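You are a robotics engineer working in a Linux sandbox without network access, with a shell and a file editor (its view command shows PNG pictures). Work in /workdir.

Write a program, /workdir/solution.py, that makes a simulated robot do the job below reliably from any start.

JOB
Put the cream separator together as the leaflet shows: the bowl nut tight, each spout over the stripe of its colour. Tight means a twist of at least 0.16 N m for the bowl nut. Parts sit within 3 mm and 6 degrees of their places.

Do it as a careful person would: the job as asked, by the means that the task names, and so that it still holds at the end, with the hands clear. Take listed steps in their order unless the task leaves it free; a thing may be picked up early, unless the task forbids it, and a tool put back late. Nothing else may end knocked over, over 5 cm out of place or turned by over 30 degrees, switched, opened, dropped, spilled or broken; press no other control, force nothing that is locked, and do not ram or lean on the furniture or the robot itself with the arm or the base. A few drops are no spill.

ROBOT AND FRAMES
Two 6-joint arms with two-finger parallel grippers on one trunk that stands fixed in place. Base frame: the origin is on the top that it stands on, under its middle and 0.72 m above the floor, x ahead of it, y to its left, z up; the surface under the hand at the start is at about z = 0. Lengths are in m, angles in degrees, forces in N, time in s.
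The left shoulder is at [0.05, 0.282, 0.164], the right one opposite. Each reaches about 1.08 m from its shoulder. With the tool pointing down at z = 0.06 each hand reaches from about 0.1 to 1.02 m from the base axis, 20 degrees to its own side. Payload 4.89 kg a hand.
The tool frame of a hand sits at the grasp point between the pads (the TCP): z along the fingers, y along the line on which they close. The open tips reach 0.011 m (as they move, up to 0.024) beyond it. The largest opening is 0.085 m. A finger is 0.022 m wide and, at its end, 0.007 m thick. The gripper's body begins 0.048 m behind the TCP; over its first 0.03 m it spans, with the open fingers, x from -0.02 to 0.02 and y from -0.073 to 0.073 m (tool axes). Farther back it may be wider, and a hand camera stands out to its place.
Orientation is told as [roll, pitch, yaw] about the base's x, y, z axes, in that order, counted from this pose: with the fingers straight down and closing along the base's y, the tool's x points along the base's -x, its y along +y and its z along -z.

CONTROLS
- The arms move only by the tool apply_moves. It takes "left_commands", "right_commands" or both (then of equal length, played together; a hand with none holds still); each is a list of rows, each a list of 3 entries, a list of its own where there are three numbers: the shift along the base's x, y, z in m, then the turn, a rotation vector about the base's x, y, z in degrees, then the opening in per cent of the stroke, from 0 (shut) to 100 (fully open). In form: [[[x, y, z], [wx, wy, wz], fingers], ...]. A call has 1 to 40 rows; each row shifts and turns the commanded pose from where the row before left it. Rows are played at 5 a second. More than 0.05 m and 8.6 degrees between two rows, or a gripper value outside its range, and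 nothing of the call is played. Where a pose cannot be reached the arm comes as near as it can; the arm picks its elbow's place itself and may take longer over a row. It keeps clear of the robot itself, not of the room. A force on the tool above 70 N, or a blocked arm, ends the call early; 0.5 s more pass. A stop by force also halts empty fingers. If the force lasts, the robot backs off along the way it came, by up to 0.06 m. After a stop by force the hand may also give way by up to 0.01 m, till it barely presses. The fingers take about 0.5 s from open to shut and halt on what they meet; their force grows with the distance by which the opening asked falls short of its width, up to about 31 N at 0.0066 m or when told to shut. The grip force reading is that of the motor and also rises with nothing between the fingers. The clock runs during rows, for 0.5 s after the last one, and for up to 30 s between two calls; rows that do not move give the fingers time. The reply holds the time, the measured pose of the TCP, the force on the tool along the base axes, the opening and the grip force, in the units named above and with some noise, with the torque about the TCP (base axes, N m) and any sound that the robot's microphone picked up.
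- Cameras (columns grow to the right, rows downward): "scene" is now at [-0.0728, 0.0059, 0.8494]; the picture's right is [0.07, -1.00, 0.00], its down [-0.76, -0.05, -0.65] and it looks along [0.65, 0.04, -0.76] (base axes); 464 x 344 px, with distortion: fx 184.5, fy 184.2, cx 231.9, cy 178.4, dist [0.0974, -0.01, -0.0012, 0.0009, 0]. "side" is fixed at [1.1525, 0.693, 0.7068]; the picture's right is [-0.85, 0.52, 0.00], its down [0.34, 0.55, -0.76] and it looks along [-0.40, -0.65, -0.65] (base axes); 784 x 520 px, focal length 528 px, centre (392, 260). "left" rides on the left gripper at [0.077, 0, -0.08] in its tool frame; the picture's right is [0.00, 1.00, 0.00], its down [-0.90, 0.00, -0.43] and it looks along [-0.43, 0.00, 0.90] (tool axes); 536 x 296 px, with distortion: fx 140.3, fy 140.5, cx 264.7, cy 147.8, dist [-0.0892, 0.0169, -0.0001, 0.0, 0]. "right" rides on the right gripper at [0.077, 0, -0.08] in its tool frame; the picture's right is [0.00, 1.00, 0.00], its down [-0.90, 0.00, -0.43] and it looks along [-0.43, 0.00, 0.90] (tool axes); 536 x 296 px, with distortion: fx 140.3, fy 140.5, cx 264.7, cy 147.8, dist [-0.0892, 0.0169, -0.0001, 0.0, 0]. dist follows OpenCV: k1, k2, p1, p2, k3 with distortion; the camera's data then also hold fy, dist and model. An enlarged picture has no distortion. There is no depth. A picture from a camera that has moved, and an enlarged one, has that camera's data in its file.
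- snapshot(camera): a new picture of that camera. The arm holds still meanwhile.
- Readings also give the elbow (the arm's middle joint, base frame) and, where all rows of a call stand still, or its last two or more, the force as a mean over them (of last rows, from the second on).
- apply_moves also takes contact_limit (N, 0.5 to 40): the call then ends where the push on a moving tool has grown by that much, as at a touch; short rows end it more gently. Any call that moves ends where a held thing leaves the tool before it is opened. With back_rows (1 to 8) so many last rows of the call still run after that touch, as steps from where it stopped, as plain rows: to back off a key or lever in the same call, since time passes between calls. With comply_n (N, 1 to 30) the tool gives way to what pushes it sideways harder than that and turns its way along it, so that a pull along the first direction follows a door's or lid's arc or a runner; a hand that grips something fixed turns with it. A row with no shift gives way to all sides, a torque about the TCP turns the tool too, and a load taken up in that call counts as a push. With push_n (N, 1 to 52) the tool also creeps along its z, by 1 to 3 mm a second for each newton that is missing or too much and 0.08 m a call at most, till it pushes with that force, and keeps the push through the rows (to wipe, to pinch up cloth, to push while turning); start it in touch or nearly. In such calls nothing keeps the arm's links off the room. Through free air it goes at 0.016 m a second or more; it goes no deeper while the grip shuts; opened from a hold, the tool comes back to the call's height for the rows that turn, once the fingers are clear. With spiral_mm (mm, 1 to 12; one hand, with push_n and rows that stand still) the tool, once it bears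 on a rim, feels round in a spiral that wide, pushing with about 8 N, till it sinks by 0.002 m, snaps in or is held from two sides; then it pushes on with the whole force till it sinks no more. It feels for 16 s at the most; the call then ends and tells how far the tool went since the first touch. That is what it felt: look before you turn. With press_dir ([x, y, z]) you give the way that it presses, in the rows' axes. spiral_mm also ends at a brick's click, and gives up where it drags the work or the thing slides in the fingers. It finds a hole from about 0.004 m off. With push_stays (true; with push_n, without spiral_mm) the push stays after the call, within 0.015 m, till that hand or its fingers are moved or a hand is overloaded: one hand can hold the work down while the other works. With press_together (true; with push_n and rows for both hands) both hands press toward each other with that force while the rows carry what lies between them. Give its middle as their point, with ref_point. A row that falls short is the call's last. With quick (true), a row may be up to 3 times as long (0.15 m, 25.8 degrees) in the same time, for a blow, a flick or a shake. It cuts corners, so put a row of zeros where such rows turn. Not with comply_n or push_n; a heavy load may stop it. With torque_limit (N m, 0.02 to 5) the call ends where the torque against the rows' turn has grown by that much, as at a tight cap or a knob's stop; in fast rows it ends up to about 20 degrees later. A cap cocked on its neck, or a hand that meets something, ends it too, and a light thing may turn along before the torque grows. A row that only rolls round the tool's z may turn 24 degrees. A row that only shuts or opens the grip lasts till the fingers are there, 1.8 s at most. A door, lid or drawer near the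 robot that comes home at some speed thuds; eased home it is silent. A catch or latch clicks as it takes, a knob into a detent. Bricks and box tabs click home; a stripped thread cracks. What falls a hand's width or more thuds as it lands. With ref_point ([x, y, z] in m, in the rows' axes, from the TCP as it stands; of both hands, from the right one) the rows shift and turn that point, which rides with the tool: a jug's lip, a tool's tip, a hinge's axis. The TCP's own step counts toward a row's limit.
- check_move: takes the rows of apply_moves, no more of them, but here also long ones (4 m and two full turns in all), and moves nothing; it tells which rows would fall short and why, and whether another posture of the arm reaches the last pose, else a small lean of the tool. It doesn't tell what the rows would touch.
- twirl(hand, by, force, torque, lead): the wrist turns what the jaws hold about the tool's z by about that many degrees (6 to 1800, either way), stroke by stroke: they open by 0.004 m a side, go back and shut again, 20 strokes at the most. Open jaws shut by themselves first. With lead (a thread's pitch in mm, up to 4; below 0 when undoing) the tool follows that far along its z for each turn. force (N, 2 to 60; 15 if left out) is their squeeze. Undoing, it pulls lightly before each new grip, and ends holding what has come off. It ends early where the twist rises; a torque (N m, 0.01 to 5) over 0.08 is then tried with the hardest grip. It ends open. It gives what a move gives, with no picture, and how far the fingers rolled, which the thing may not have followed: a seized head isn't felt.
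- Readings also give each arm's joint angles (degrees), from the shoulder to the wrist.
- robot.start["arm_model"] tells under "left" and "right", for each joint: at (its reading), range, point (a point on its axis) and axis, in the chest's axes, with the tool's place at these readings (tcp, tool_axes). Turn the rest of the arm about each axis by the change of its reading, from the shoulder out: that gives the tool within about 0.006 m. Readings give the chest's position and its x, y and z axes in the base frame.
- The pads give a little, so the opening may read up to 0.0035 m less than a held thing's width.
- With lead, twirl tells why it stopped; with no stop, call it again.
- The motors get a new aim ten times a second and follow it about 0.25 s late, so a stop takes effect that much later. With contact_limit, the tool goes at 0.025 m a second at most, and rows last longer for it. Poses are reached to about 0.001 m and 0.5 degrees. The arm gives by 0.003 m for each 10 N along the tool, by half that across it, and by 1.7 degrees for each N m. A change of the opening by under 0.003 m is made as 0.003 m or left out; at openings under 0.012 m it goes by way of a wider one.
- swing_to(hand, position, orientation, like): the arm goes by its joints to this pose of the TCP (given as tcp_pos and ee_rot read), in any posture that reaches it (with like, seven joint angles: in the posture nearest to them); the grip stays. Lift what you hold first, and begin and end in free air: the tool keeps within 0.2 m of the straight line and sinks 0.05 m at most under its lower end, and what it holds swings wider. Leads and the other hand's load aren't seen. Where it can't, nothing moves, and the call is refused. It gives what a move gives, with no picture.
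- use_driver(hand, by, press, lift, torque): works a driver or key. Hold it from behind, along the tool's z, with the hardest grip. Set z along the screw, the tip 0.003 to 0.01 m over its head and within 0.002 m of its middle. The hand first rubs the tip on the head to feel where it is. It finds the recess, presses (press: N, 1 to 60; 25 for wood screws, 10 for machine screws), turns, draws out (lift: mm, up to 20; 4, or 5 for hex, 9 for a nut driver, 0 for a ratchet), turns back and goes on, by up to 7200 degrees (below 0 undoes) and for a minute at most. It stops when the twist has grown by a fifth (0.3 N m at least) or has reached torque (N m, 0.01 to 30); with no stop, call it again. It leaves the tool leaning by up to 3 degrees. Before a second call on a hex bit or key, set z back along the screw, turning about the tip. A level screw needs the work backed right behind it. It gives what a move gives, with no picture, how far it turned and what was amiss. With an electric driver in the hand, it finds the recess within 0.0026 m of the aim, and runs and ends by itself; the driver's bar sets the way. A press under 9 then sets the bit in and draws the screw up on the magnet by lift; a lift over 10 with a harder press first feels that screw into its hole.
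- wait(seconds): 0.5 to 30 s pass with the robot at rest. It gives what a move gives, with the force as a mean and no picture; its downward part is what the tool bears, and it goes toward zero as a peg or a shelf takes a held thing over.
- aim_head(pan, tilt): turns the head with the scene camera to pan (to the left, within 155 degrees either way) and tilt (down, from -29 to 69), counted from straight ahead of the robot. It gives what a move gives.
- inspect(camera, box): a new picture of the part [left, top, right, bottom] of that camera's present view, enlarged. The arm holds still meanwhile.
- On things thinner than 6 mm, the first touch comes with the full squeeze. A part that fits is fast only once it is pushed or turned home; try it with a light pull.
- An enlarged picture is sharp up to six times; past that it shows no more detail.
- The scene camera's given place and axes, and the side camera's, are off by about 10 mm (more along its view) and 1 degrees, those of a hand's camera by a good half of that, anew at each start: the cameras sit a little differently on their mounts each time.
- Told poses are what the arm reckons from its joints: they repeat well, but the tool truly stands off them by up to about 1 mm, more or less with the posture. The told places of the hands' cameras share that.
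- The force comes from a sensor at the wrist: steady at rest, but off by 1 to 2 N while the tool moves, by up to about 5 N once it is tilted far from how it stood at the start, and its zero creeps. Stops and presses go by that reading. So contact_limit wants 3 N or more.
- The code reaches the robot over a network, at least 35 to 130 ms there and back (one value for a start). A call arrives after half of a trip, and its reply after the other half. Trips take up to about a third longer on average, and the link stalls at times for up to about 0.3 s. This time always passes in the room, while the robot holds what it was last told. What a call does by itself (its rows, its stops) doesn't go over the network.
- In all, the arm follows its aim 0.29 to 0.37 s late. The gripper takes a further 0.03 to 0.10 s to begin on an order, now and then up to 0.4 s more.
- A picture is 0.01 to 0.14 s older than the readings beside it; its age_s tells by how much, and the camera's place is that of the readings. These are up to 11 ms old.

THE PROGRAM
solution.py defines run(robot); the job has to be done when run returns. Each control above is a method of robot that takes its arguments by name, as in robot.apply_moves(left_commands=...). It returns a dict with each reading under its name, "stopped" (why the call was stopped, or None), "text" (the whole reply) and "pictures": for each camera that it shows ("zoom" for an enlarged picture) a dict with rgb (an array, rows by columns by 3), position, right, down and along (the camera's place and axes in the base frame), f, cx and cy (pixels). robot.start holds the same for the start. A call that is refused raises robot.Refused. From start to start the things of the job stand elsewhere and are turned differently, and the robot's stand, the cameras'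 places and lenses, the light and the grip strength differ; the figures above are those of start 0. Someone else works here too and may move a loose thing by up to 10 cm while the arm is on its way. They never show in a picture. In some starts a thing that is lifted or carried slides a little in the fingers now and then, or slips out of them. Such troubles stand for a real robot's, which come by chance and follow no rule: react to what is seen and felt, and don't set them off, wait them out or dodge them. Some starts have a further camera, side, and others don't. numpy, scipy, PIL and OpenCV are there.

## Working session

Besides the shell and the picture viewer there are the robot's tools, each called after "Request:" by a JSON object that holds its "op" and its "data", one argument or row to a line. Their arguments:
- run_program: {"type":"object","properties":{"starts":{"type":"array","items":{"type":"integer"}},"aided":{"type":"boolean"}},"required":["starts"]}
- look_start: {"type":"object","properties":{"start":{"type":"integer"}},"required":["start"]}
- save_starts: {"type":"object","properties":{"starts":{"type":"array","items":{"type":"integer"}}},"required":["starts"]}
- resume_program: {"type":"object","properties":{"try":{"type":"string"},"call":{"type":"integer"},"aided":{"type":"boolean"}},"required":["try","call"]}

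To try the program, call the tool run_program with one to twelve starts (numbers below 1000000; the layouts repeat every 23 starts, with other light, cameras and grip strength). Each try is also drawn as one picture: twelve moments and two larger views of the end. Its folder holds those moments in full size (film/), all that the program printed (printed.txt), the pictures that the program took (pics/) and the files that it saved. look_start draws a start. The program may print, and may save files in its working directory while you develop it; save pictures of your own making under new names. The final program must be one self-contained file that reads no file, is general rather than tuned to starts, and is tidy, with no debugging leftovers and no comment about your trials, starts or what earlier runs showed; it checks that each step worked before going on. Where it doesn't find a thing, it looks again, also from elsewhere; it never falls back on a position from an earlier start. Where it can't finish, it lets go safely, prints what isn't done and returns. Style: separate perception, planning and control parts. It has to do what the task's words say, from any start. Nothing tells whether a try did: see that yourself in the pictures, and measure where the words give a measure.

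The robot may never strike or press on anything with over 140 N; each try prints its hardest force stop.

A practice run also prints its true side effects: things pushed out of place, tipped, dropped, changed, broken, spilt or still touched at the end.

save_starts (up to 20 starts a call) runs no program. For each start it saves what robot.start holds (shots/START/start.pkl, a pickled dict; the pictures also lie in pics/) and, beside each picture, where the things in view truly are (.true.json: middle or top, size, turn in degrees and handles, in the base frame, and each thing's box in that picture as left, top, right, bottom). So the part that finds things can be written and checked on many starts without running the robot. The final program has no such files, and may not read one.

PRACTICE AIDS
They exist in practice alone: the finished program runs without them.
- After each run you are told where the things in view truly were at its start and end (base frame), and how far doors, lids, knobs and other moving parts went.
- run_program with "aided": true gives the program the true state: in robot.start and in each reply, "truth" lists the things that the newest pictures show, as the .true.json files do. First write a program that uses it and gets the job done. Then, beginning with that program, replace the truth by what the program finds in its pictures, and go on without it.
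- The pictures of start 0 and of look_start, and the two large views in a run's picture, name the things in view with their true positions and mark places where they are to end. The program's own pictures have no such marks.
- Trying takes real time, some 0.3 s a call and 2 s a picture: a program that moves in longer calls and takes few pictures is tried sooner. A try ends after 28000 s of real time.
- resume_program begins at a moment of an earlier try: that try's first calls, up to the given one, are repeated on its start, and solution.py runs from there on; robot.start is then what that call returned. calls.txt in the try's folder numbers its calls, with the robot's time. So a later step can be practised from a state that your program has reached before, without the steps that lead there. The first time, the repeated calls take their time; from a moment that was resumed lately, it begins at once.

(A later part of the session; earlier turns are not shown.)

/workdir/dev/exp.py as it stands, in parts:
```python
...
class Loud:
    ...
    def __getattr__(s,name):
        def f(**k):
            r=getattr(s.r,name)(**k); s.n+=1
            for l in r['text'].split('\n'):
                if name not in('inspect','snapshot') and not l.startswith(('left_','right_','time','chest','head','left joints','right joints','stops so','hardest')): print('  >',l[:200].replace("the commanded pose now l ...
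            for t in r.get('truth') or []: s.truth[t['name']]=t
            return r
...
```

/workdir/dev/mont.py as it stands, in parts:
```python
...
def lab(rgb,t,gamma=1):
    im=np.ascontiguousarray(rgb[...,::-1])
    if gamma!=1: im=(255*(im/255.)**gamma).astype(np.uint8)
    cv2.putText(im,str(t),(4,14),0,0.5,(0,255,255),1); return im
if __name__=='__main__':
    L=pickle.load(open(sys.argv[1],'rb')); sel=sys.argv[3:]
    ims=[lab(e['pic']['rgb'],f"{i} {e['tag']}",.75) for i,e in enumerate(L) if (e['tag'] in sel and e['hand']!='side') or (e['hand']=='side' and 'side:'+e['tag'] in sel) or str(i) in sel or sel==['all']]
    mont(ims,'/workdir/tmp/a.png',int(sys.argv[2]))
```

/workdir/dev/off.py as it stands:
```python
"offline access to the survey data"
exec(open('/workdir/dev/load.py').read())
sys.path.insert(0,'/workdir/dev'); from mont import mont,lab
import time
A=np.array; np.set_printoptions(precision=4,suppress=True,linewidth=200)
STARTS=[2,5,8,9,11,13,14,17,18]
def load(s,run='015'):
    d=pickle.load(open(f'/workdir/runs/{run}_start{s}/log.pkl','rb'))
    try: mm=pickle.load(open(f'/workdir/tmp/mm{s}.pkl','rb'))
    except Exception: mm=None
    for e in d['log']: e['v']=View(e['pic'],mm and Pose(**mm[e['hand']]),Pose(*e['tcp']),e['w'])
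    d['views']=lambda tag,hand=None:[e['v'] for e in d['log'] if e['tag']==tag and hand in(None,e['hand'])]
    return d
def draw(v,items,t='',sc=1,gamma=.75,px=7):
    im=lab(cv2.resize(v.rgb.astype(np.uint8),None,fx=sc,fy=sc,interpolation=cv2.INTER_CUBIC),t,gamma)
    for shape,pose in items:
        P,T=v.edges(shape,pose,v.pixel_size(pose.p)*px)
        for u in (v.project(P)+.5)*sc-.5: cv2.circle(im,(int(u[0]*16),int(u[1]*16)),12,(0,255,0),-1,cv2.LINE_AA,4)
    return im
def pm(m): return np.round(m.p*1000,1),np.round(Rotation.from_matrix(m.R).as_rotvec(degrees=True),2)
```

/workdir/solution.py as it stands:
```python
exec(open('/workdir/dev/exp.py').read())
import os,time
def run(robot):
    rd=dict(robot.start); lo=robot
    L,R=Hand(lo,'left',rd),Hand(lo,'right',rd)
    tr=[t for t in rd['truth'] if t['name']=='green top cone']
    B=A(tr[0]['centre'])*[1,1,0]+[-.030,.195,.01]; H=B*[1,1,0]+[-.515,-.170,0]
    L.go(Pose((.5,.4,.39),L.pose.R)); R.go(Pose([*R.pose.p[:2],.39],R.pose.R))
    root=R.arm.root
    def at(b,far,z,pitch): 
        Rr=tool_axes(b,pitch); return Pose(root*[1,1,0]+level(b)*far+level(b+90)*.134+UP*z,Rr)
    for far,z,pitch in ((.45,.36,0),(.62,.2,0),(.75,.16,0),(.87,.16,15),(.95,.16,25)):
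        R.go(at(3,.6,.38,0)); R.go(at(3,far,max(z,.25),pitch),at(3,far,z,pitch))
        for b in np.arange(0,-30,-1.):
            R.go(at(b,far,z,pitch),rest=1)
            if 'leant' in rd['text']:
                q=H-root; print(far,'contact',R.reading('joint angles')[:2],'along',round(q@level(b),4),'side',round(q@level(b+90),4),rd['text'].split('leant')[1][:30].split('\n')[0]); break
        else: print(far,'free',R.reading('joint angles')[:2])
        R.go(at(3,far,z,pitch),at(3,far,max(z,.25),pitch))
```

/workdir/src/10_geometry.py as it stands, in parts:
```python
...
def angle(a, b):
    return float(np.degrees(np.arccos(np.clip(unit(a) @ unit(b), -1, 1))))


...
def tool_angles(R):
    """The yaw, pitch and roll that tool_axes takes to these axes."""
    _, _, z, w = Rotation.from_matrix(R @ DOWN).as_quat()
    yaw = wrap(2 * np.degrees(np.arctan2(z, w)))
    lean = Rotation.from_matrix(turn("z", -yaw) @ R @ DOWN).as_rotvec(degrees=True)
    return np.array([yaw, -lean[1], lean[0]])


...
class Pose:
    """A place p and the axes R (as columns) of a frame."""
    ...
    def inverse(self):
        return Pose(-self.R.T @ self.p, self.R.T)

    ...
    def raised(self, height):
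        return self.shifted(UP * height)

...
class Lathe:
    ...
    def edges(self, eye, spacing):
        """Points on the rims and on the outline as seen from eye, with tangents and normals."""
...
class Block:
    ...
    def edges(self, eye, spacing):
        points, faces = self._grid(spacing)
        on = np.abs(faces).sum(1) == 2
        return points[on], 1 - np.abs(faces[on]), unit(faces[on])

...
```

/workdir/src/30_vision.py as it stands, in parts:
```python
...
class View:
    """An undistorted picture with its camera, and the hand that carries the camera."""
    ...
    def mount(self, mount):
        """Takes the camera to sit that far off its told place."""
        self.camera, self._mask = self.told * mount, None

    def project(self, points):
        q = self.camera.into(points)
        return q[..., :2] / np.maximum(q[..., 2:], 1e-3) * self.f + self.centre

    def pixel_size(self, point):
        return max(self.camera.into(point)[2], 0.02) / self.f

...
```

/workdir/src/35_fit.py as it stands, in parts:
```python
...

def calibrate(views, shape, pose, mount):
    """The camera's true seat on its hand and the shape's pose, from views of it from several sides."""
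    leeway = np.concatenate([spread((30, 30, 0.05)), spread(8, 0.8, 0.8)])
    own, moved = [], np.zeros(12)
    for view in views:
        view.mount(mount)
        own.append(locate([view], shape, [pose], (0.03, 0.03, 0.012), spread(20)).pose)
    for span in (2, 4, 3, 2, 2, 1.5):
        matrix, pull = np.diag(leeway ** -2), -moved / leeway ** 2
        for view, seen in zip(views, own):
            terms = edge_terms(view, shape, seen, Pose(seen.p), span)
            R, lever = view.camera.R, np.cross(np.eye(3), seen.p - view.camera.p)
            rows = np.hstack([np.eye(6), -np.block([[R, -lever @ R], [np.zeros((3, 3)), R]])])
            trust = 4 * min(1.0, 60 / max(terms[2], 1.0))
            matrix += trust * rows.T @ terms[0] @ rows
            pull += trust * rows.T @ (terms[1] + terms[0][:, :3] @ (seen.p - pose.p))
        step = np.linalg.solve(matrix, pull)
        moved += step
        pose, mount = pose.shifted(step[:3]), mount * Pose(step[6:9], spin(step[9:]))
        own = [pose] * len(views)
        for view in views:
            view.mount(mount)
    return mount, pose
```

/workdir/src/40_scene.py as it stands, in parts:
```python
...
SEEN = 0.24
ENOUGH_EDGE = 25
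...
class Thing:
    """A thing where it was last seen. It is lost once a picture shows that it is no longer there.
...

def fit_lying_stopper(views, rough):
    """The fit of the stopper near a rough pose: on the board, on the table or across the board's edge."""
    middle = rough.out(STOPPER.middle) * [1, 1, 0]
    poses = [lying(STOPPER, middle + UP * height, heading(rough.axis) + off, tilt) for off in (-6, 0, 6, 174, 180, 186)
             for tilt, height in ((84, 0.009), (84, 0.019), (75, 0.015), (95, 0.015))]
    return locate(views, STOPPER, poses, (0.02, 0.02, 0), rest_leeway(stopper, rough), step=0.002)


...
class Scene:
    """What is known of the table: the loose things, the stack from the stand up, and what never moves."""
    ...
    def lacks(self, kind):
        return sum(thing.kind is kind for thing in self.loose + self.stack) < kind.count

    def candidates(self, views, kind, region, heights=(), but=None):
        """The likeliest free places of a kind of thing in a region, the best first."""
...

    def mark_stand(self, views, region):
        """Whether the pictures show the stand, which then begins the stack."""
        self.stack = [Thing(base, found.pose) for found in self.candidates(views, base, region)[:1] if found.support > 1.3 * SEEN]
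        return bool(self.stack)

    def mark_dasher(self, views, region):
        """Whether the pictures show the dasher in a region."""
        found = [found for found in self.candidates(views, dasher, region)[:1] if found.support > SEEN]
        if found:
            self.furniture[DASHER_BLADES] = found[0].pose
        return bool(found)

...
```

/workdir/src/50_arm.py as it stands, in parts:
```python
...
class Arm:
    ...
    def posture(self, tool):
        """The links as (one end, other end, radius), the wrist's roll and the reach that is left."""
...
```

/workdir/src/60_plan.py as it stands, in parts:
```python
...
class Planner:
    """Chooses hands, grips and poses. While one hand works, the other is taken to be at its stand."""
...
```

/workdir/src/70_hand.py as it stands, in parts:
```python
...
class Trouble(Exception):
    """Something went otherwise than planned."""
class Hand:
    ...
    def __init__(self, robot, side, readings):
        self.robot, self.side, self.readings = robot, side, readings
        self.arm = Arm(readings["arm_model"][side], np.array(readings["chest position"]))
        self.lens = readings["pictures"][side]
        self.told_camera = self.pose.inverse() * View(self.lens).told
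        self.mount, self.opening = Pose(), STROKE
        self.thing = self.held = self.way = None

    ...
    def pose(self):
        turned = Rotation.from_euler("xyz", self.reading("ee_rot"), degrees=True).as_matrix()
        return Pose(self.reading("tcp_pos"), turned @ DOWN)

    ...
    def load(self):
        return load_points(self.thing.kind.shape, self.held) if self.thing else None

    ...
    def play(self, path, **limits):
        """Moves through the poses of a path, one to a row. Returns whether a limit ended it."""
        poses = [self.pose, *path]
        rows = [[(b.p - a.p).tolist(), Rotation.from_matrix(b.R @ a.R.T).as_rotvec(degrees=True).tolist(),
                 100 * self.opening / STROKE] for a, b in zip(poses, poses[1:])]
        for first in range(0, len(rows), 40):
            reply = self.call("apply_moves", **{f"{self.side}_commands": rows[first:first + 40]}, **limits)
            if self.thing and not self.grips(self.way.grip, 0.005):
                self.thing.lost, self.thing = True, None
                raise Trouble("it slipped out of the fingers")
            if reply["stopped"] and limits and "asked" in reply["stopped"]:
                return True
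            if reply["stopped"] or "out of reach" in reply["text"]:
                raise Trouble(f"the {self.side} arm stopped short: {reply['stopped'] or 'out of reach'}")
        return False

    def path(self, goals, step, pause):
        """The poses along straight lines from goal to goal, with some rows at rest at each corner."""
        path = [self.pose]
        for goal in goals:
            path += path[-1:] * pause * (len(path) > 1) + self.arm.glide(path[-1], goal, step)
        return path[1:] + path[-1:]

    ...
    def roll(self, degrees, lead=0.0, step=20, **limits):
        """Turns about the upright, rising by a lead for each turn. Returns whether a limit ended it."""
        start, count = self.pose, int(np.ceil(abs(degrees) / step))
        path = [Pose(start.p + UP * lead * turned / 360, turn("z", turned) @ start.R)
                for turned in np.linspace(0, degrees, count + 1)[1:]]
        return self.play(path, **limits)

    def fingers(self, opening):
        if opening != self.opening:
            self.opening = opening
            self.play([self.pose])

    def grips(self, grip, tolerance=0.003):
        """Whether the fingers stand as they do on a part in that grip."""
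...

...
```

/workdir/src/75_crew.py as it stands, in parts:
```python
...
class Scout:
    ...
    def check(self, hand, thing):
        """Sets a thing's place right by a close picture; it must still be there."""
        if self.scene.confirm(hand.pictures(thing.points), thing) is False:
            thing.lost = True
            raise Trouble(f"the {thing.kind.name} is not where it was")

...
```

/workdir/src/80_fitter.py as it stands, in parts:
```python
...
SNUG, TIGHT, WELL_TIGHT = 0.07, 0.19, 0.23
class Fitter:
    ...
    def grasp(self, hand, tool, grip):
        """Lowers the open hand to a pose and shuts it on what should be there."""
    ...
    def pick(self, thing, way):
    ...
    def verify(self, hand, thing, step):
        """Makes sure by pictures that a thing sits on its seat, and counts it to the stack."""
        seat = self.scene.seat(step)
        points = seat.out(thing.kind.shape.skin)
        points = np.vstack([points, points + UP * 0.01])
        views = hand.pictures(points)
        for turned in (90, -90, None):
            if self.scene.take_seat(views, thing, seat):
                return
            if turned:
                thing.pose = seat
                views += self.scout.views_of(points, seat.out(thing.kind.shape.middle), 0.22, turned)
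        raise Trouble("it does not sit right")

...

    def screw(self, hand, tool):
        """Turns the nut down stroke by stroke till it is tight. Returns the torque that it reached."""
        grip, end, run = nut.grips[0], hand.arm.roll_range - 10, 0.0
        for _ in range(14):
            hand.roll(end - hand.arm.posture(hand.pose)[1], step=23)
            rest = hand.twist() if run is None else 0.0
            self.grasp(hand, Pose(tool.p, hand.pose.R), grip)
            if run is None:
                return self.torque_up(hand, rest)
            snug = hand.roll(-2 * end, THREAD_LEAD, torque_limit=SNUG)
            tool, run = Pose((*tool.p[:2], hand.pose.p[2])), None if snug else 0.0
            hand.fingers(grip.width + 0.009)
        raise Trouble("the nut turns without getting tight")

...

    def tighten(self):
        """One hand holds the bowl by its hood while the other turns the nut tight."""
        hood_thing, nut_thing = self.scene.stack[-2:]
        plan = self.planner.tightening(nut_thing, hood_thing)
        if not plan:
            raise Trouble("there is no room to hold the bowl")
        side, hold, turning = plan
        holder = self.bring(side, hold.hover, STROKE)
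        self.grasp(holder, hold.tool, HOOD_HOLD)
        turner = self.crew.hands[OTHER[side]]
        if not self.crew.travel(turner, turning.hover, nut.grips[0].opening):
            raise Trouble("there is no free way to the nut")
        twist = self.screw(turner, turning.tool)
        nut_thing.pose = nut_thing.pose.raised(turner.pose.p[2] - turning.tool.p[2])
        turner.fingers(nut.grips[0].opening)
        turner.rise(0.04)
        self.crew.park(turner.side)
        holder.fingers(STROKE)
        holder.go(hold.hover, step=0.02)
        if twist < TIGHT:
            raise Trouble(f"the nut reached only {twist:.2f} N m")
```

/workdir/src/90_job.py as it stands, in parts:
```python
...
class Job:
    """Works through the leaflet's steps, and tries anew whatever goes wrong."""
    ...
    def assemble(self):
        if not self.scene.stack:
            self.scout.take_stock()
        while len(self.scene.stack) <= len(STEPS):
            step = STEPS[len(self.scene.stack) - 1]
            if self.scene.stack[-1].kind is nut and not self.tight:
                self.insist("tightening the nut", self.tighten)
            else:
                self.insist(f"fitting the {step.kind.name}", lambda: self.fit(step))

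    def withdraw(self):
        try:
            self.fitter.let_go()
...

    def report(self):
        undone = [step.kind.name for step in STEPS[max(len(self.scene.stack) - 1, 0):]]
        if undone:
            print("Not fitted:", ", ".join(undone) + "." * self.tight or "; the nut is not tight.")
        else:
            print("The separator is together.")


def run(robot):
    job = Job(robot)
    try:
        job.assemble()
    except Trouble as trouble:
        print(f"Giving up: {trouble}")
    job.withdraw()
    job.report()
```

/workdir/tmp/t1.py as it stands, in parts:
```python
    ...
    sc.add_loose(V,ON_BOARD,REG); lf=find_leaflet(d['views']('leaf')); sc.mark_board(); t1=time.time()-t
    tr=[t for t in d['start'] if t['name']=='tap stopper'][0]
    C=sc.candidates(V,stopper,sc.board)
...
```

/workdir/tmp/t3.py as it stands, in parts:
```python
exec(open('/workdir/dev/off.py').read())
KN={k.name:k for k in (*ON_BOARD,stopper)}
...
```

```bash
cd /workdir && cat > dev/tail.py <<'E'


# ======== DEV TAIL (not part of the final program)
import sys, types, pickle, time, io, traceback
_mod = types.ModuleType('sol'); sys.modules['sol'] = _mod
for _k, _v in list(globals().items()):
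    if isinstance(_v, type) and _v.__module__ == __name__: _v.__module__ = 'sol'; setattr(_mod, _k, _v)
_G = globals()
_NAMED = {id(v): k for k, v in _G.items() if isinstance(v, (Kind, Shape))}
_NAMED.update({id(s): ('step', i) for i, s in enumerate(STEPS)})
class _P(pickle.Pickler):
    def persistent_id(s, o):
        if isinstance(o, View): return ('view', o.n, o.told.inverse() * o.camera)
        return _NAMED.get(id(o))
class _U(pickle.Unpickler):
    views = {}
    def persistent_load(s, k):
        if isinstance(k, str): return _G[k]
        if k[0] == 'step': return STEPS[k[1]]
        pic, tool, w = pickle.load(open(f'{s.dir}/v/{k[1]}.pkl', 'rb')); v = View(pic, k[2], tool, w); v.n = k[1]; return v
def _dump(o, path): _P(open(path, 'wb')).dump(o)
def _load(path):
    u = _U(open(path, 'rb')); u.dir = path.rsplit('/', 2)[0]; return u.load()
class _D: calls = 0; t = 0.0; truth = {}; nv = 0; nl = 0; log = None; job = None
def _log(*a):
    if _D.log: print(f'{_D.calls:4d} {_D.t:6.1f}', *a, file=_D.log, flush=True)
def _mm(v): return '(' + ','.join(f'{x * 1000:.1f}' for x in v) + ')'
def _name(shape): return _NAMED.get(id(shape), 'STACK')
_TRUE = dict(FOOT='bowl foot', RING='rubber ring', DISTRIBUTOR='brass distributor', DISC='cone disc', TOP_CONE='green top cone', HOOD='bowl hood', NUT='bowl nut',
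             CHAMBER='float chamber', FLOAT='tin float', TANK='milk tank', STOPPER='tap stopper', MILK_SPOUT='blue milk spout', CREAM_SPOUT='yellow cream spout')
def _vs_truth(shape, pose):
    mid = pose.out(shape.middle); ts = [t for t in _D.truth if t['name'] == _TRUE.get(_name(shape))]
    if not ts: return ''
    t = min(ts, key=lambda t: np.linalg.norm(mid - t['centre']))
    return f" | true{_mm(np.array(t['centre']) - mid)} tilt {t['tilt']}" + (f" yaw {t['yaw']}" if 'SPOUT' in _name(shape) else '')
class _Robot:
    def __init__(s, robot, start): s.r = robot; s.start = start; s.Refused = robot.Refused
    def __getattr__(s, name):
        def f(**k):
            r = getattr(s.r, name)(**k); _D.calls += 1; _D.t = r.get('time', _D.t)
            if r.get('truth') and name == 'inspect': _D.truth = r['truth']
            odd = [l[:160] for l in r['text'].split('\n') if not l.startswith(('left_', 'right_', 'time', 'chest', 'head', 'left joints', 'right joints', 'stops so', 'hardest'))]
            if name == 'apply_moves':
                side = [x for x in k if x.endswith('commands')][0].split('_')[0]; rows = k[side + '_commands']
                R = Rotation.from_euler('xyz', r[side + '_ee_rot'], degrees=True).as_matrix() @ DOWN
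                _log(f"    {side[0]} {len(rows)}{'c' * ('contact_limit' in k)}{'t' * ('torque_limit' in k)} {_mm(r[side + '_tcp_pos'])} {np.round(tool_angles(R), 1)} w{r[side + '_gripper_width'] * 1000:.1f} F{r[side + '_contact_force']} Mz{r[side + '_moment'][2]}",
                     'STOP' if r['stopped'] else '', *[l for l in odd if 'asked' not in l])
                if 'leant' in r['text']: print('LEANT', _D.calls, [l for l in odd if 'leant' in l])
            return r
        return f
def _patch():
    import os
    os.makedirs('v', exist_ok=True); os.makedirs('l', exist_ok=True); os.makedirs('c', exist_ok=True); _D.log = open('dev.txt', 'w')
    init = View.__init__
    def vinit(s, picture, mount=None, tool=None, width=0.085):
        init(s, picture, mount, tool, width); _D.nv += 1; s.n = _D.nv
        if tool is not None: pickle.dump((dict(picture), tool, width), open(f'v/{s.n}.pkl', 'wb'))
    View.__init__ = vinit
    loc = _G['locate']
    def locate(views, shape, poses, *a, **k):
        f = loc(views, shape, poses, *a, **k); who = sys._getframe(1).f_code.co_name
        if who not in ('calibrate', 'fit_lying_stopper'):
            _D.nl += 1; _dump((who, views, shape, poses, a, k, f), f'l/{_D.nl}.pkl'); ref = poses[len(poses) // 2]
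            if who == 'take_seat': ref = ref.raised(-.007)
            _log(f"  L{_D.nl} {who} {_name(shape)} s{f.support:.2f} n{f.count} d{_mm(f.pose.p - ref.p)} a{angle(f.pose.axis, ref.axis):.1f} tilt{f.pose.tilt:.1f}"
                 + (f' yaw{f.pose.yaw:.1f}' if 'SPOUT' in _name(shape) else '') + _vs_truth(shape, f.pose))
        return f
    _G['locate'] = locate
    def wrap_(cls, name, show):
        old = getattr(cls, name)
        def new(s, *a, **k):
            t = time.process_time(); r = old(s, *a, **k); txt = show(s, r, *a)
            if txt: _log(name, txt, f'[{time.process_time() - t:.1f}s]')
            return r
        setattr(cls, name, new)
    def way(s, w, thing, *a):
        return f"{thing.kind.name} " + (f"{w.side} {np.round(tool_angles(w.pick.tool.R))}>{np.round(tool_angles(w.place.tool.R))} from {_mm(w.start.p)} drop {w.place.drop:.3f} c{w.pick.cost:.1f},{w.place.cost:.1f}" if w else 'NONE')
    for n in ('fitting', 'relay', 'refuge'): wrap_(Planner, n, way)
    wrap_(Hand, 'twist', lambda s, r: f'{r:.3f}')
    wrap_(Scout, 'calibrate', lambda s, r, h: f"{h.side} {len(r)} views {_mm(h.mount.p)} base {_mm(s.scene.stack[0].pose.p)}")
    wrap_(Scene, 'confirm', lambda s, r, v, th, *a: r is not True and f'{th.kind.name} {r}')
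    def search(s, r, v, th, region):
        _D.nl += 1; _dump(('search', v, s, th, region), f'l/{_D.nl}.pkl'); return f'L{_D.nl} {th.kind.name} {r} {_mm(th.pose.p)} tilt {th.pose.tilt:.0f}' + _vs_truth(th.kind.shape, th.pose)
    wrap_(Scene, 'search', search)
    wrap_(Scout, 'take_stock', lambda s, r: f"stripes {list(s.scene.stripes.values())} missing {[k.name for k in (*ON_BOARD, stopper) if s.scene.lacks(k)]} furniture "
          + ' '.join(_mm(p.p - s.scene.stack[0].pose.p) for p in list(s.scene.furniture.values())[:2]) + ' stopper ' + ' '.join(_mm(t.middle) + f'{t.pose.tilt:.0f}' for t in s.scene.loose if t.kind is stopper))
    ins = Job.insist
    def insist(s, task, action):
        n = len(s.scene.stack) - 1; tag = f"{n}{'t' if task.startswith('tight') else ''}"
        _dump(dict(scene=vars(s.scene), tight=s.tight, calls=_D.calls, hands={k: (h.mount, h.opening, h.lens, h.told_camera) for k, h in s.crew.hands.items()}), f'c/{tag}.pkl')
        _log(f'==== {tag} {task}')
        if STOP_AT is not None and n >= STOP_AT: raise Trouble('dev stop')
        return ins(s, task, action)
    Job.insist = insist
    tinit = Trouble.__init__
    def trouble(s, text): tinit(s, text); _log('!!!!', text)
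    Trouble.__init__ = trouble
def run(robot):
    _patch(); start = robot.start
    if RESUME:
        ck = _load(RESUME); start = {**pickle.load(open(RESUME.rsplit('/', 2)[0] + '/c/start.pkl', 'rb')), **{k: v for k, v in robot.start.items() if k != 'pictures'}}; _D.calls = ck['calls']
    pickle.dump(dict(start), open('c/start.pkl', 'wb'))
    job = _D.job = Job(_Robot(robot, start))
    if RESUME:
        vars(job.scene).update(ck['scene']); job.tight = ck['tight']
        for k, h in job.crew.hands.items(): h.mount, h.opening, h.lens, h.told_camera = ck['hands'][k]
    try:
        if EXPERIMENT: exec(open(EXPERIMENT).read(), _G); experiment(job); return
        job.assemble()
    except Trouble as trouble: print(f"Giving up: {trouble}")
    except Exception: traceback.print_exc(file=sys.stdout)
    job.withdraw(); job.report(); print(f'dev: {_D.calls} calls, {_D.t:.0f} s, cpu {time.process_time():.0f}')
E
cat > build.py <<'E'
"usage: build.py [final] [resume=runs/NNN_startS:TAG] [stop=N] [exp=file]"
import glob,sys,re
opt=dict(a.split('=') if '=' in a else (a,1) for a in sys.argv[1:])
txt='\n\n'.join(open(f).read().strip('\n')+'\n' for f in sorted(glob.glob('/workdir/src/*.py')))
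if 'final' not in opt:
    res=None
    if 'resume' in opt:
        d,tag=opt['resume'].split(':'); res=f'/workdir/{d}/c/{tag}.pkl'
        print([l for l in open(f'/workdir/{d}/dev.txt') if f'==== {tag} ' in l])
    txt+=f"\nRESUME={res!r}; STOP_AT={opt.get('stop')}; EXPERIMENT={('/workdir/'+opt['exp']) if 'exp' in opt else None!r}\n"+open('/workdir/dev/tail.py').read()
compile(txt,'solution.py','exec'); open('/workdir/solution.py','w').write(txt); print(len(txt.split('\n')),'lines')
E
cat > dev/rep.py <<'E'
"offline replay helpers: L(run,n) loads a logged locate call; show(run,[n...]) draws them to tmp/a.png"
exec(open('/workdir/dev/off.py').read())
RESUME=STOP_AT=EXPERIMENT=None
exec(open('/workdir/dev/tail.py').read())
def rdir(run): return glob.glob(f'/workdir/runs/{run}')[0]
def L(run,n): return _load(f'{rdir(run)}/l/{n}.pkl')
def CK(run,tag):
    ck=_load(f'{rdir(run)}/c/{tag}.pkl'); sc=Scene(); vars(sc).update(ck['scene']); st=pickle.load(open(f'{rdir(run)}/c/start.pkl','rb'))
    return sc,Planner(sc,{h:Arm(st['arm_model'][h],A(st['chest position'])) for h in OTHER}),ck
def grid(ims,cols,out='/workdir/tmp/a.png'):
    ims=[cv2.resize(i,ims[0].shape[1::-1]) for i in ims]; ims+=[ims[0]*0]*(-len(ims)%cols)
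    cv2.imwrite(out,np.vstack([np.hstack(ims[i:i+cols]) for i in range(0,len(ims),cols)])[...,::-1])
def show(items,cols=3,sc=1,last=False):
    ims=[]
    for run,n in items:
        r=L(run,n)
        if r[0]=='search': ims+=[draw(v,[r[3].solid],f'{n} search',sc) for v in r[1][:3]]; continue
        who,views,shape,poses,a,k,f=r
        for v in (views[-1:] if last else views):
            im=lab(cv2.resize(v.rgb.astype(np.uint8),None,fx=sc,fy=sc,interpolation=cv2.INTER_CUBIC),f'{n} {who} {_name(shape)} {f.support:.2f}',.75)
            P,T=v.edges(shape,f.pose,v.pixel_size(f.pose.p)*9,a[2] if len(a)>2 else ())
            for u in (v.project(P)+.5)*sc-.5: cv2.circle(im,(int(u[0]*16),int(u[1]*16)),12,(0,255,0),-1,cv2.LINE_AA,4)
            ims.append(im)
    grid(ims,cols)
if __name__=='__main__' and sys.argv[0].endswith('rep.py'): show([(sys.argv[1],int(n)) for n in sys.argv[2:]])
E
cat dev/mont.py
python3 - <<'E'
p='/workdir/src/80_fitter.py'; s=open(p).read()
a=s.index('    def screw(self'); b=s.index('    def tighten(self')
s=s[:a]+'''    def regrip(self, hand, place, end):
        """Lets go of the nut, rolls back to the end of the wrist's range and takes the nut anew.
        Returns the torque that is read with the fingers open."""
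        grip = nut.grips[0]
        hand.fingers(grip.width + 0.009)
        hand.roll(end - hand.arm.posture(hand.pose)[1], step=23)
        rest = hand.twist()
        self.grasp(hand, Pose(place, hand.pose.R), grip)
        return rest

    def screw(self, hand, place):
        """Turns the nut down stroke by stroke, and on till it is tight. Returns the torque that it reached."""
        end = hand.arm.roll_range - 10
        for _ in range(14):
            self.regrip(hand, place, end)
            snug = hand.roll(-2 * end, THREAD_LEAD, torque_limit=SNUG)
            place = (*place[:2], hand.pose.p[2])
            if snug:
                rest = self.regrip(hand, place, end)
                for _ in range(12):
                    hand.roll(-12, THREAD_LEAD)
                    twist = hand.twist() - rest
                    if twist > WELL_TIGHT:
                        break
                if twist > SNUG:
                    return twist
        raise Trouble("the nut turns without getting tight")

'''+s[b:]
s=s.replace('twist = self.screw(turner, turning.tool)','twist = self.screw(turner, turning.tool.p)')
open(p,'w').write(s)
p='/workdir/src/70_hand.py'; s=open(p).read()
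s=s.replace('start, count = self.pose, int(np.ceil(abs(degrees) / step))','start, count = self.pose, int(abs(degrees) / step - 1e-6) + 1')
open(p,'w').write(s)
p='/workdir/src/90_job.py'; s=open(p).read()
s=s.replace('''        undone = [step.kind.name for step in STEPS[max(len(self.scene.stack) - 1, 0):]]
        if undone:
            print("Not fitted:", ", ".join(undone) + "." * self.tight or "; the nut is not tight.")
        else:
            print("The separator is together.")''','''        undone = [f"the {step.kind.name} is not fitted" for step in STEPS[max(len(self.scene.stack) - 1, 0):]]
        undone += ["the nut is not tight"] * (not self.tight)
        print(f"Not done: {'; '.join(dict.fromkeys(undone))}." if undone else "The separator is together.")''')
open(p,'w').write(s)
E
python3 build.py stop=4 && python3 -m pyflakes solution.py 2>/dev/null | head
```

```text
import pickle,sys,cv2,numpy as np
def mont(ims,out,cols=3,W=None):
    ims=[cv2.resize(i,(443,294),interpolation=cv2.INTER_AREA) if i.shape[0]==520 else i for i in ims]
    H=max(i.shape[0] for i in ims);W=max(i.shape[1] for i in ims)
    rows=(len(ims)+cols-1)//cols
    o=np.zeros((rows*H,cols*W,3),np.uint8)
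    for k,i in enumerate(ims):
        r,c=divmod(k,cols);o[r*H:r*H+i.shape[0],c*W:c*W+i.shape[1]]=i
    cv2.imwrite(out,o)
def lab(rgb,t,gamma=1):
    im=np.ascontiguousarray(rgb[...,::-1])
    if gamma!=1: im=(255*(im/255.)**gamma).astype(np.uint8)
    cv2.putText(im,str(t),(4,14),0,0.5,(0,255,255),1); return im
if __name__=='__main__':
    L=pickle.load(open(sys.argv[1],'rb')); sel=sys.argv[3:]
    ims=[lab(e['pic']['rgb'],f"{i} {e['tag']}",.75) for i,e in enumerate(L) if (e['tag'] in sel and e['hand']!='side') or (e['hand']=='side' and 'side:'+e['tag'] in sel) or str(i) in sel or sel==['all']]
    mont(ims,'/workdir/tmp/a.png',int(sys.argv[2]))
2058 lines
```

```bash
cd /workdir && sed -i 's/for i in range(0,len(ims),cols)\])\[...,::-1\])/for i in range(0,len(ims),cols)]))/' dev/rep.py && grep -n "imwrite" dev/rep.py
```

```text
12:    cv2.imwrite(out,np.vstack([np.hstack(ims[i:i+cols]) for i in range(0,len(ims),cols)]))
```

Request:
{"op": "run_program", "data": {
  "starts": [0,2],
  "aided": true
}}

```text
start 0: the program crashed; ended at 175 s after 81 calls; force stops 0; side effects: sep ring is still touched; picture: runs/017_start0/film.png
truly, at the start (base frame, m): bowl foot middle [0.664, -0.132, 0.058], turned -93.0 degrees; brass distributor middle [0.822, -0.125, 0.039], turned -15.0 degrees; cone disc middle [0.921, -0.386, 0.03], turned 90.0 degrees; cone disc middle [0.921, -0.296, 0.03], turned 90.0 degrees; rubber ring middle [0.656, -0.386, 0.025], turned 90.0 degrees; cone disc middle [0.921, -0.206, 0.03], turned 90.0 degrees; cone disc middle [0.836, -0.386, 0.03], turned 90.0 degrees; cone disc middle [0.836, -0.296, 0.03], turned 90.0 degrees; bowl hood middle [0.656, -0.271, 0.042], turned 90.0 degrees; cone disc middle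 [0.836, -0.206, 0.03], turned 90.0 degrees; cone disc middle [0.751, -0.386, 0.03], turned 90.0 degrees; cone disc middle [0.751, -0.296, 0.03], turned 90.0 degrees; milk tank middle [0.681, 0.34, 0.05], turned 68.0 degrees; green top cone middle [0.751, -0.206, 0.036], turned 90.0 degrees; blue milk spout middle [0.76, 0.139, 0.053], turned 0.0 degrees; tap stopper middle [0.571, 0.088, 0.015], turned 72.0 degrees
truly, at the end (base frame, m): bowl foot middle [0.721, -0.01, 0.134], turned -94.0 degrees; brass distributor middle [0.822, -0.125, 0.039], turned -15.0 degrees; cone disc middle [0.921, -0.386, 0.03], turned 90.0 degrees; cone disc middle [0.921, -0.296, 0.03], turned 90.0 degrees; rubber ring middle [0.722, -0.013, 0.195], turned 94.0 degrees; cone disc middle [0.921, -0.206, 0.03], turned 90.0 degrees; cone disc middle [0.836, -0.386, 0.03], turned 90.0 degrees; cone disc middle [0.836, -0.296, 0.03], turned 90.0 degrees; bowl hood middle [0.656, -0.271, 0.042], turned 90.0 degrees; cone disc middle [0.836, -0.206, 0.03], turned 90.0 degrees; cone disc middle [0.751, -0.386, 0.03], turned 90.0 degrees; cone disc middle [0.751, -0.296, 0.03], turned 90.0 degrees; milk tank middle [0.681, 0.34, 0.05], turned 68.0 degrees; green top cone middle [0.751, -0.206, 0.036], turned 90.0 degrees; blue milk spout middle [0.761, 0.139, 0.053], turned 0.0 degrees; tap stopper middle [0.571, 0.088, 0.015], turned 72.0 degrees
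fitting the rubber ring: it has slid too far in the fingers
Traceback (most recent call last):
  File "solution.py", line 2054, in run
    job.assemble()
    ~~~~~~~~~~~~^^
  File "solution.py", line 1920, in assemble
    self.insist(f"fitting the {step.kind.name}", lambda: self.fit(step))
    ~~~~~~~~~~~^^^^^^^^^^^^^^^^^^^^^^^^^^^^^^^^^^^^^^^^^^^^^^^^^^^^^^^^^
  File "solution.py", line 2038, in insist
    return ins(s, task, action)
  File "solution.py", line 1879, in insist
    self.fitter.let_go()
    ~~~~~~~~~~~~~~~~~~^^
  File "solution.py", line 1802, in let_go
    way = self.planner.refuge(hand.thing, hand.way)
  File "solution.py", line 2017, in new
    t = time.process_time(); r = old(s, *a, **k); txt = show(s, r, *a)
                                 ~~~^^^^^^^^^^^^
  File "solution.py", line 1341, in refuge
    origin = [way.start] * (way.start.p[2] < 0.04)
             ~~~~~~~~~~~~^~~~~~~~~~~~~~~~~~~~~~~~~
TypeError: can't multiply sequence by non-int of type 'numpy.bool'
Traceback (most recent call last):
  File "solution.py", line 2057, in run
    job.withdraw(); job.report(); print(f'dev: {_D.calls} calls, {_D.t:.0f} s, cpu {time.process_time():.0f}')
    ~~~~~~~~~~~~^^
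  File "solution.py", line 1924, in withdraw
    self.fitter.let_go()
    ~~~~~~~~~~~~~~~~~~^^
  File "solution.py", line 1802, in let_go
    way = self.planner.refuge(hand.thing, hand.way)
  File "solution.py", line 2017, in new
    t = time.process_time(); r = old(s, *a, **k); txt = show(s, r, *a)
                                 ~~~^^^^^^^^^^^^
  File "solution.py", line 1341, in refuge
    origin = [way.start] * (way.start.p[2] < 0.04)
             ~~~~~~~~~~~~^~~~~~~~~~~~~~~~~~~~~~~~~
TypeError: can't multiply sequence by non-int of type 'numpy.bool'

start 2: the program ran to its end; ended at 75 s after 52 calls; force stops 0; side effects: none; picture: runs/017_start2/film.png
truly, at the start (base frame, m): bowl foot middle [0.651, -0.261, 0.058], turned 90.0 degrees; brass distributor middle [0.906, -0.226, 0.039], turned 90.0 degrees; cone disc middle [0.921, -0.486, 0.03], turned 90.0 degrees; cone disc middle [0.921, -0.396, 0.03], turned 90.0 degrees; rubber ring middle [0.656, -0.486, 0.025], turned 90.0 degrees; cone disc middle [0.921, -0.306, 0.03], turned 90.0 degrees; cone disc middle [0.836, -0.486, 0.03], turned 90.0 degrees; cone disc middle [0.836, -0.396, 0.03], turned 90.0 degrees; bowl hood middle [0.656, -0.371, 0.042], turned 90.0 degrees; cone disc middle [0.836, -0.306, 0.03], turned 90.0 degrees; cone disc middle [0.751, -0.486, 0.03], turned 90.0 degrees; cone disc middle [0.751, -0.396, 0.03], turned 90.0 degrees; milk tank middle [0.721, 0.234, 0.05], turned 90.0 degrees; green top cone middle [0.751, -0.306, 0.036], turned 90.0 degrees; blue milk spout middle [0.76, 0.039, 0.053], turned 0.0 degrees; tap stopper middle [0.589, 0.157, 0.017], turned 112.0 degrees
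truly, at the end (base frame, m): bowl foot middle [0.651, -0.261, 0.058], turned 90.0 degrees; brass distributor middle [0.906, -0.226, 0.039], turned 90.0 degrees; cone disc middle [0.921, -0.486, 0.03], turned 90.0 degrees; cone disc middle [0.921, -0.396, 0.03], turned 90.0 degrees; rubber ring middle [0.656, -0.486, 0.025], turned 90.0 degrees; cone disc middle [0.921, -0.306, 0.03], turned 90.0 degrees; cone disc middle [0.836, -0.486, 0.03], turned 90.0 degrees; cone disc middle [0.836, -0.396, 0.03], turned 90.0 degrees; bowl hood middle [0.656, -0.371, 0.042], turned 90.0 degrees; cone disc middle [0.836, -0.306, 0.03], turned 90.0 degrees; cone disc middle [0.751, -0.486, 0.03], turned 90.0 degrees; cone disc middle [0.751, -0.396, 0.03], turned 90.0 degrees; milk tank middle [0.721, 0.234, 0.05], turned 90.0 degrees; green top cone middle [0.751, -0.306, 0.036], turned 90.0 degrees; blue milk spout middle [0.76, 0.039, 0.053], turned 0.0 degrees; tap stopper middle [0.589, 0.157, 0.017], turned 112.0 degrees
Giving up: the stand is not in sight
Not done: the bowl foot is not fitted; the rubber ring is not fitted; the distributor is not fitted; the cone disc is not fitted; the green top cone is not fitted; the bowl hood is not fitted; the bowl nut is not fitted; the blue spout is not fitted; the yellow spout is not fitted; the float chamber is not fitted; the float is not fitted; the milk tank is not fitted; the stopper is not fitted; the nut is not tight.
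dev: 52 calls, 75 s, cpu 8
```

```bash
cd /workdir && cat runs/017_start0/dev.txt | cut -c1-190 | sed -n '26,200p'; cat > tmp/t5.py <<'E'
exec(open('/workdir/dev/rep.py').read())
import os
for run in ('017_start2','017_start0'):
    V=[]
    for n in range(6,18):
        try: pic,tool,w=pickle.load(open(f'runs/{run}/v/{n}.pkl','rb')); V.append(View(pic,None,tool,w))
        except Exception as e: print(n,e)
    print([(round(f.support,2),np.round(f.pose.p,3)) for f in Scene().candidates(V,base,TABLE)])
for s in STARTS:
    V=load(s)['views']('survey')
    for v in V: v.mount(Pose())
    print(s,[(round(float(f.support),2),np.round(f.pose.p[:2],2)) for f in Scene().candidates(V,base,TABLE)[:2]])
E
python3 tmp/t5.py
```

```text
  49   86.0     r 6 (708.3,-10.4,246.2) [-1.782e+02 -1.000e-01  1.000e-01] w85.3 F[0.4, -0.1, -0.3] Mz-0.03 
  50   86.0 calibrate right 5 views (-3.0,0.2,7.0) base (721.2,-10.4,14.8) [0.8s]
  50   86.0 take_stock stripes [np.int64(270), np.int64(90)] missing [] furniture (-520.9,-173.2,-19.7) (-168.3,-252.1,-13.5) stopper (570.5,88.9,15.3)76 [49.7s]
  50   86.0 ==== 0 fitting the bowl foot
  50   86.0 fitting bowl foot left [-30.   0.   0.]>[-30.  -0.   0.] from (662.9,-131.9,14.9) drop 0.000 c0.0,0.0 [0.3s]
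  51  121.7     r 24 (450.7,-291.6,430.3) [0.2 0.2 0.1] w85.3 F[0.2, 0.1, 0.4] Mz-0.01 
  52  123.1     l 1 (449.9,420.9,430.2) [0.2 0.1 0. ] w40.0 F[-0.4, -0.4, -0.3] Mz0.03 
  53  127.0     l 16 (662.5,-132.8,196.8) [-30.2  -0.1   0.2] w40.0 F[-0.2, -0.1, 0.0] Mz0.02 
  54  127.0   L1 confirm FOOT s0.73 n696 d(1.1,0.4,-0.2) a0.0 tilt0.0 | true(0.0,-0.5,-4.6) tilt 0
  55  127.0   L2 confirm DISC s0.00 n0 d(-5.5,-5.5,0.0) a0.0 tilt0.0 | true(4.5,5.2,-2.8) tilt 0
  55  127.0 confirm cone disc None [0.0s]
  55  127.0   L3 confirm DISC s0.78 n79 d(0.4,-0.8,-0.0) a0.0 tilt0.0 | true(0.8,-0.2,-5.9) tilt 0
  55  127.0   L4 confirm TOP_CONE s0.65 n94 d(1.3,-2.3,-1.8) a0.0 tilt0.0 | true(-2.6,1.7,0.2) tilt 0
  55  127.0   L5 confirm HOOD s0.67 n156 d(-0.8,0.1,0.9) a0.0 tilt0.0 | true(0.2,-0.3,-3.8) tilt 0
  55  127.0   L6 confirm DISTRIBUTOR s0.73 n17 d(1.6,-1.2,0.0) a0.0 tilt0.0 | true(-0.3,1.4,-3.8) tilt 0
  55  127.0 confirm distributor None [0.0s]
  56  131.0     l 14c (664.4,-131.7,143.9) [-30.2  -0.1   0.2] w40.0 F[-0.2, -0.3, 0.7] Mz0.02 
  57  131.0   L7 confirm FOOT s0.80 n689 d(-0.0,-0.4,-0.3) a0.0 tilt0.0 | true(0.0,-0.1,-4.3) tilt 0
  58  134.3     l 12c (664.7,-131.5,91.8) [-29.8   0.1  -0.1] w40.0 F[-0.7, -0.5, 0.2] Mz0.03 
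  59  135.6     l 1 (664.6,-131.3,91.9) [-29.8   0.1  -0.1] w11.7 F[-1.3, -0.4, 0.2] Mz0.01 
  60  137.7     l 7 (664.6,-131.2,196.7) [-29.8   0.1  -0.1] w11.7 F[-0.1, -0.1, -3.7] Mz0.01 
  61  139.3     l 4 (721.2,-10.3,201.4) [-29.8   0.1  -0.1] w11.7 F[-0.5, -0.8, -4.0] Mz0.01 
  62  139.3   L8 find_held FOOT s0.73 n483 d(-0.5,-0.1,0.5) a0.1 tilt0.2 | true(0.3,-0.6,-4.8) tilt 0
  63  141.1     l 4c (721.5,-10.3,188.6) [-30.3   0.1  -0.2] w11.7 F[-0.3, 0.1, -3.0] Mz0.01 
  64  141.1   L9 find_held FOOT s0.70 n484 d(0.0,0.1,-0.1) a0.1 tilt0.2 | true(0.0,-0.6,-3.9) tilt 0
  65  141.1   L10 sight_stack STACK s0.70 n983 d(-0.2,0.1,0.3) a0.0 tilt0.0
  66  143.5     l 6c (721.5,-10.5,167.8) [-29.9  -0.2   0.1] w11.7 F[-0.7, -0.4, -1.9] Mz0.03 STOP
  67  144.6     l 1 (721.5,-10.5,167.8) [-29.9  -0.2   0.1] w40.0 F[-0.7, -0.2, 0.8] Mz0.03 
  68  146.0     l 3 (721.5,-10.4,201.4) [-29.9  -0.2   0.1] w40.0 F[-1.2, -0.1, -0.5] Mz0.02 
  69  146.0   L11 take_seat FOOT s0.60 n690 d(0.0,0.4,-0.8) a0.2 tilt0.2 | true(0.1,-0.2,-4.4) tilt 0
  69  146.0 ==== 1 fitting the rubber ring
  69  146.0 fitting rubber ring right [-90. -48.  -0.]>[-75. -48.   0.] from (656.5,-386.4,24.8) drop 0.008 c0.0,1.7 [6.0s]
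  70  156.5     l 17 (450.1,419.4,430.5) [-0.2 -0.2  0.1] w40.0 F[-0.3, -0.9, -0.3] Mz0.03 
  71  158.1     r 1 (451.1,-290.9,430.0) [0.3 0.2 0.1] w14.8 F[-0.1, 0.4, 0.2] Mz-0.02 
  72  161.6     r 14 (623.8,-397.7,144.4) [-89.9 -48.1   0. ] w14.8 F[-1.1, -0.7, -0.3] Mz-0.05 
  73  161.6   L12 confirm RING s0.91 n193 d(0.1,-2.6,0.4) a0.0 tilt0.0 | true(-0.6,3.0,-2.6) tilt 0
  74  161.6   L13 confirm DISC s0.72 n120 d(1.6,-3.4,-2.1) a0.0 tilt0.0 | true(-0.5,2.9,-3.7) tilt 0
  74  161.6   L14 confirm DISC s0.81 n88 d(-0.4,-2.7,0.4) a0.0 tilt0.0 | true(-1.0,2.9,-2.7) tilt 0
  74  161.6   L15 confirm DISC s0.86 n119 d(-0.2,-2.9,-0.0) a0.0 tilt0.0 | true(-0.8,2.6,-2.8) tilt 0
  74  161.6   L16 confirm HOOD s0.73 n174 d(-0.3,-2.8,-0.3) a0.0 tilt0.0 | true(-0.2,2.7,-2.6) tilt 0
  75  166.5     r 19c (624.1,-399.1,67.7) [-89.8 -48.1  -0. ] w14.8 F[-1.3, -1.0, -0.1] Mz-0.07 
  76  166.5   L17 confirm RING s0.83 n303 d(-0.1,0.3,-0.6) a0.0 tilt0.0 | true(-0.6,2.8,-2.0) tilt 0
  77  168.6     r 6c (623.6,-399.5,46.8) [-90.3 -48.1   0.1] w14.8 F[-1.6, -0.1, -0.8] Mz-0.11 
  78  169.7     r 1 (623.6,-399.5,46.7) [-90.3 -48.1   0.1] w5.2 F[-0.9, -0.6, -0.3] Mz-0.04 
  79  171.7     r 6 (622.9,-399.3,144.4) [-90.3 -48.1   0. ] w5.2 F[-0.7, -0.6, -0.8] Mz-0.04 
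  80  175.3     r 13 (692.5,-28.4,218.1) [-74.9 -47.7   0.2] w4.7 F[-0.9, -0.4, -0.9] Mz-0.03 
  81  175.3   L18 find_held RING s0.87 n204 d(1.3,-6.5,0.3) a1.0 tilt0.7 | true(-0.8,3.3,-3.0) tilt 0
  81  175.3 !!!! it has slid too far in the fingers
[(np.float64(0.3), array([ 0.721, -0.11 ,  0.011])), (np.float64(0.16), array([ 0.71 , -0.111,  0.01 ])), (np.float64(0.07), array([ 0.654, -0.434,  0.009])), (np.float64(0.06), array([ 0.511, -0.133,  0.009])), (np.float64(0.04), array([ 0.477, -0.256,  0.012])), (np.float64(0.0), array([0.747, 0.031, 0.008]))]
[(np.float64(0.4), array([ 0.721, -0.018,  0.015])), (np.float64(0.28), array([ 0.723, -0.007,  0.013])), (np.float64(0.17), array([ 0.708, -0.014,  0.011])), (np.float64(0.09), array([ 0.505, -0.123,  0.009])), (np.float64(0.05), array([0.873, 0.278, 0.011])), (np.float64(0.0), array([0.747, 0.134, 0.008]))]
2 [(0.28, array([ 0.72, -0.11])), (0.16, array([ 0.71, -0.11]))]
5 [(0.36, array([ 0.73, -0.06])), (0.12, array([ 0.71, -0.07]))]
8 [(0.4, array([ 0.73, -0.06])), (0.2, array([ 0.71, -0.07]))]
9 [(0.44, array([ 0.77, -0.21])), (0.07, array([0.74, 0.2 ]))]
11 [(0.36, array([ 0.72, -0.11])), (0.16, array([ 0.73, -0.09]))]
13 [(0.35, array([ 0.71, -0.01])), (0.1, array([0.85, 0.36]))]
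14 [(0.46, array([ 0.72, -0.11])), (0.15, array([ 0.49, -0.1 ]))]
17 [(0.21, array([ 0.72, -0.15])), (0.19, array([ 0.71, -0.16]))]
18 [(0.29, array([ 0.77, -0.21])), (0.08, array([ 0.7 , -0.62]))]
```

```bash
cd /workdir && python3 - <<'E'
p='/workdir/src/60_plan.py'; s=open(p).read()
s=s.replace("origin = [way.start] * (way.start.p[2] < 0.04)","origin = [way.start] if way.start.p[2] < 0.04 else []")
open(p,'w').write(s)
p='/workdir/src/40_scene.py'; s=open(p).read()
a=s.index('    def mark_stand'); b=s.index('    def mark_dasher')
s=s[:a]+'''    def mark_stand(self, views, region):
        """Whether one of the pictures, which need not agree closely, shows the stand; it then begins the stack."""
        fits = [found for view in views for found in self.candidates([view], base, region)[:1] if found.count > 6 * ENOUGH_EDGE]
        best = max(fits, key=lambda found: found.support, default=None)
        if best and best.support > 1.3 * SEEN:
            self.stack = [Thing(base, Pose((*best.pose.p[:2], BOARD)))]
        return bool(self.stack)

'''+s[b:]
open(p,'w').write(s)
E
cat > tmp/t5.py <<'E'
exec(open('/workdir/dev/rep.py').read())
for s in STARTS:
    d=load(s); V=d['views']('survey'); t=time.time()
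    for v in V: v.mount(Pose())
    F=[f for v in V for f in Scene().candidates([v],base,TABLE)[:1]]
    print(s,[(round(float(f.support),2),f.count,round(gap(f.pose.p,d['B'])*1000)) for f in sorted(F,key=lambda f:-f.support)[:7]],round(time.time()-t,1))
E
python3 tmp/t5.py
```

```text
2 [(0.68, 232, 8), (0.6, 268, 7), (0.45, 664, 7), (0.42, 181, 2), (0.4, 286, 1), (0.36, 409, 2), (0.17, 206, 318)] 3.7
5 [(0.58, 638, 5), (0.56, 240, 12), (0.53, 287, 4), (0.5, 668, 12), (0.49, 264, 5), (0.45, 269, 9), (0.18, 87, 284)] 3.6
8 [(0.68, 285, 6), (0.65, 649, 6), (0.61, 278, 8), (0.61, 279, 13), (0.56, 263, 7), (0.29, 631, 9), (0.22, 88, 169)] 3.8
9 [(0.56, 615, 1), (0.5, 237, 3), (0.33, 75, 4), (0.2, 205, 60), (0.18, 40, 209), (0.16, 314, 63), (0.15, 56, 244)] 3.7
11 [(0.71, 279, 7), (0.63, 284, 3), (0.6, 416, 3), (0.49, 629, 7), (0.41, 241, 5), (0.25, 186, 3), (0.2, 143, 264)] 3.9
13 [(0.71, 205, 9), (0.59, 286, 11), (0.57, 642, 10), (0.55, 314, 8), (0.51, 269, 10), (0.36, 605, 9), (0.16, 219, 398)] 3.7
14 [(0.76, 262, 6), (0.74, 187, 7), (0.64, 295, 5), (0.64, 278, 5), (0.4, 420, 5), (0.23, 622, 4), (0.14, 354, 663)] 3.6
17 [(0.58, 292, 6), (0.57, 264, 7), (0.48, 261, 13), (0.45, 186, 14), (0.31, 611, 9), (0.13, 74, 214), (0.13, 348, 657)] 3.9
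18 [(0.57, 614, 5), (0.46, 232, 4), (0.33, 63, 7), (0.29, 105, 6), (0.23, 65, 359), (0.21, 167, 374), (0.19, 108, 542)] 3.5
```

```bash
cd /workdir && python3 build.py
```

```text
2061 lines
```

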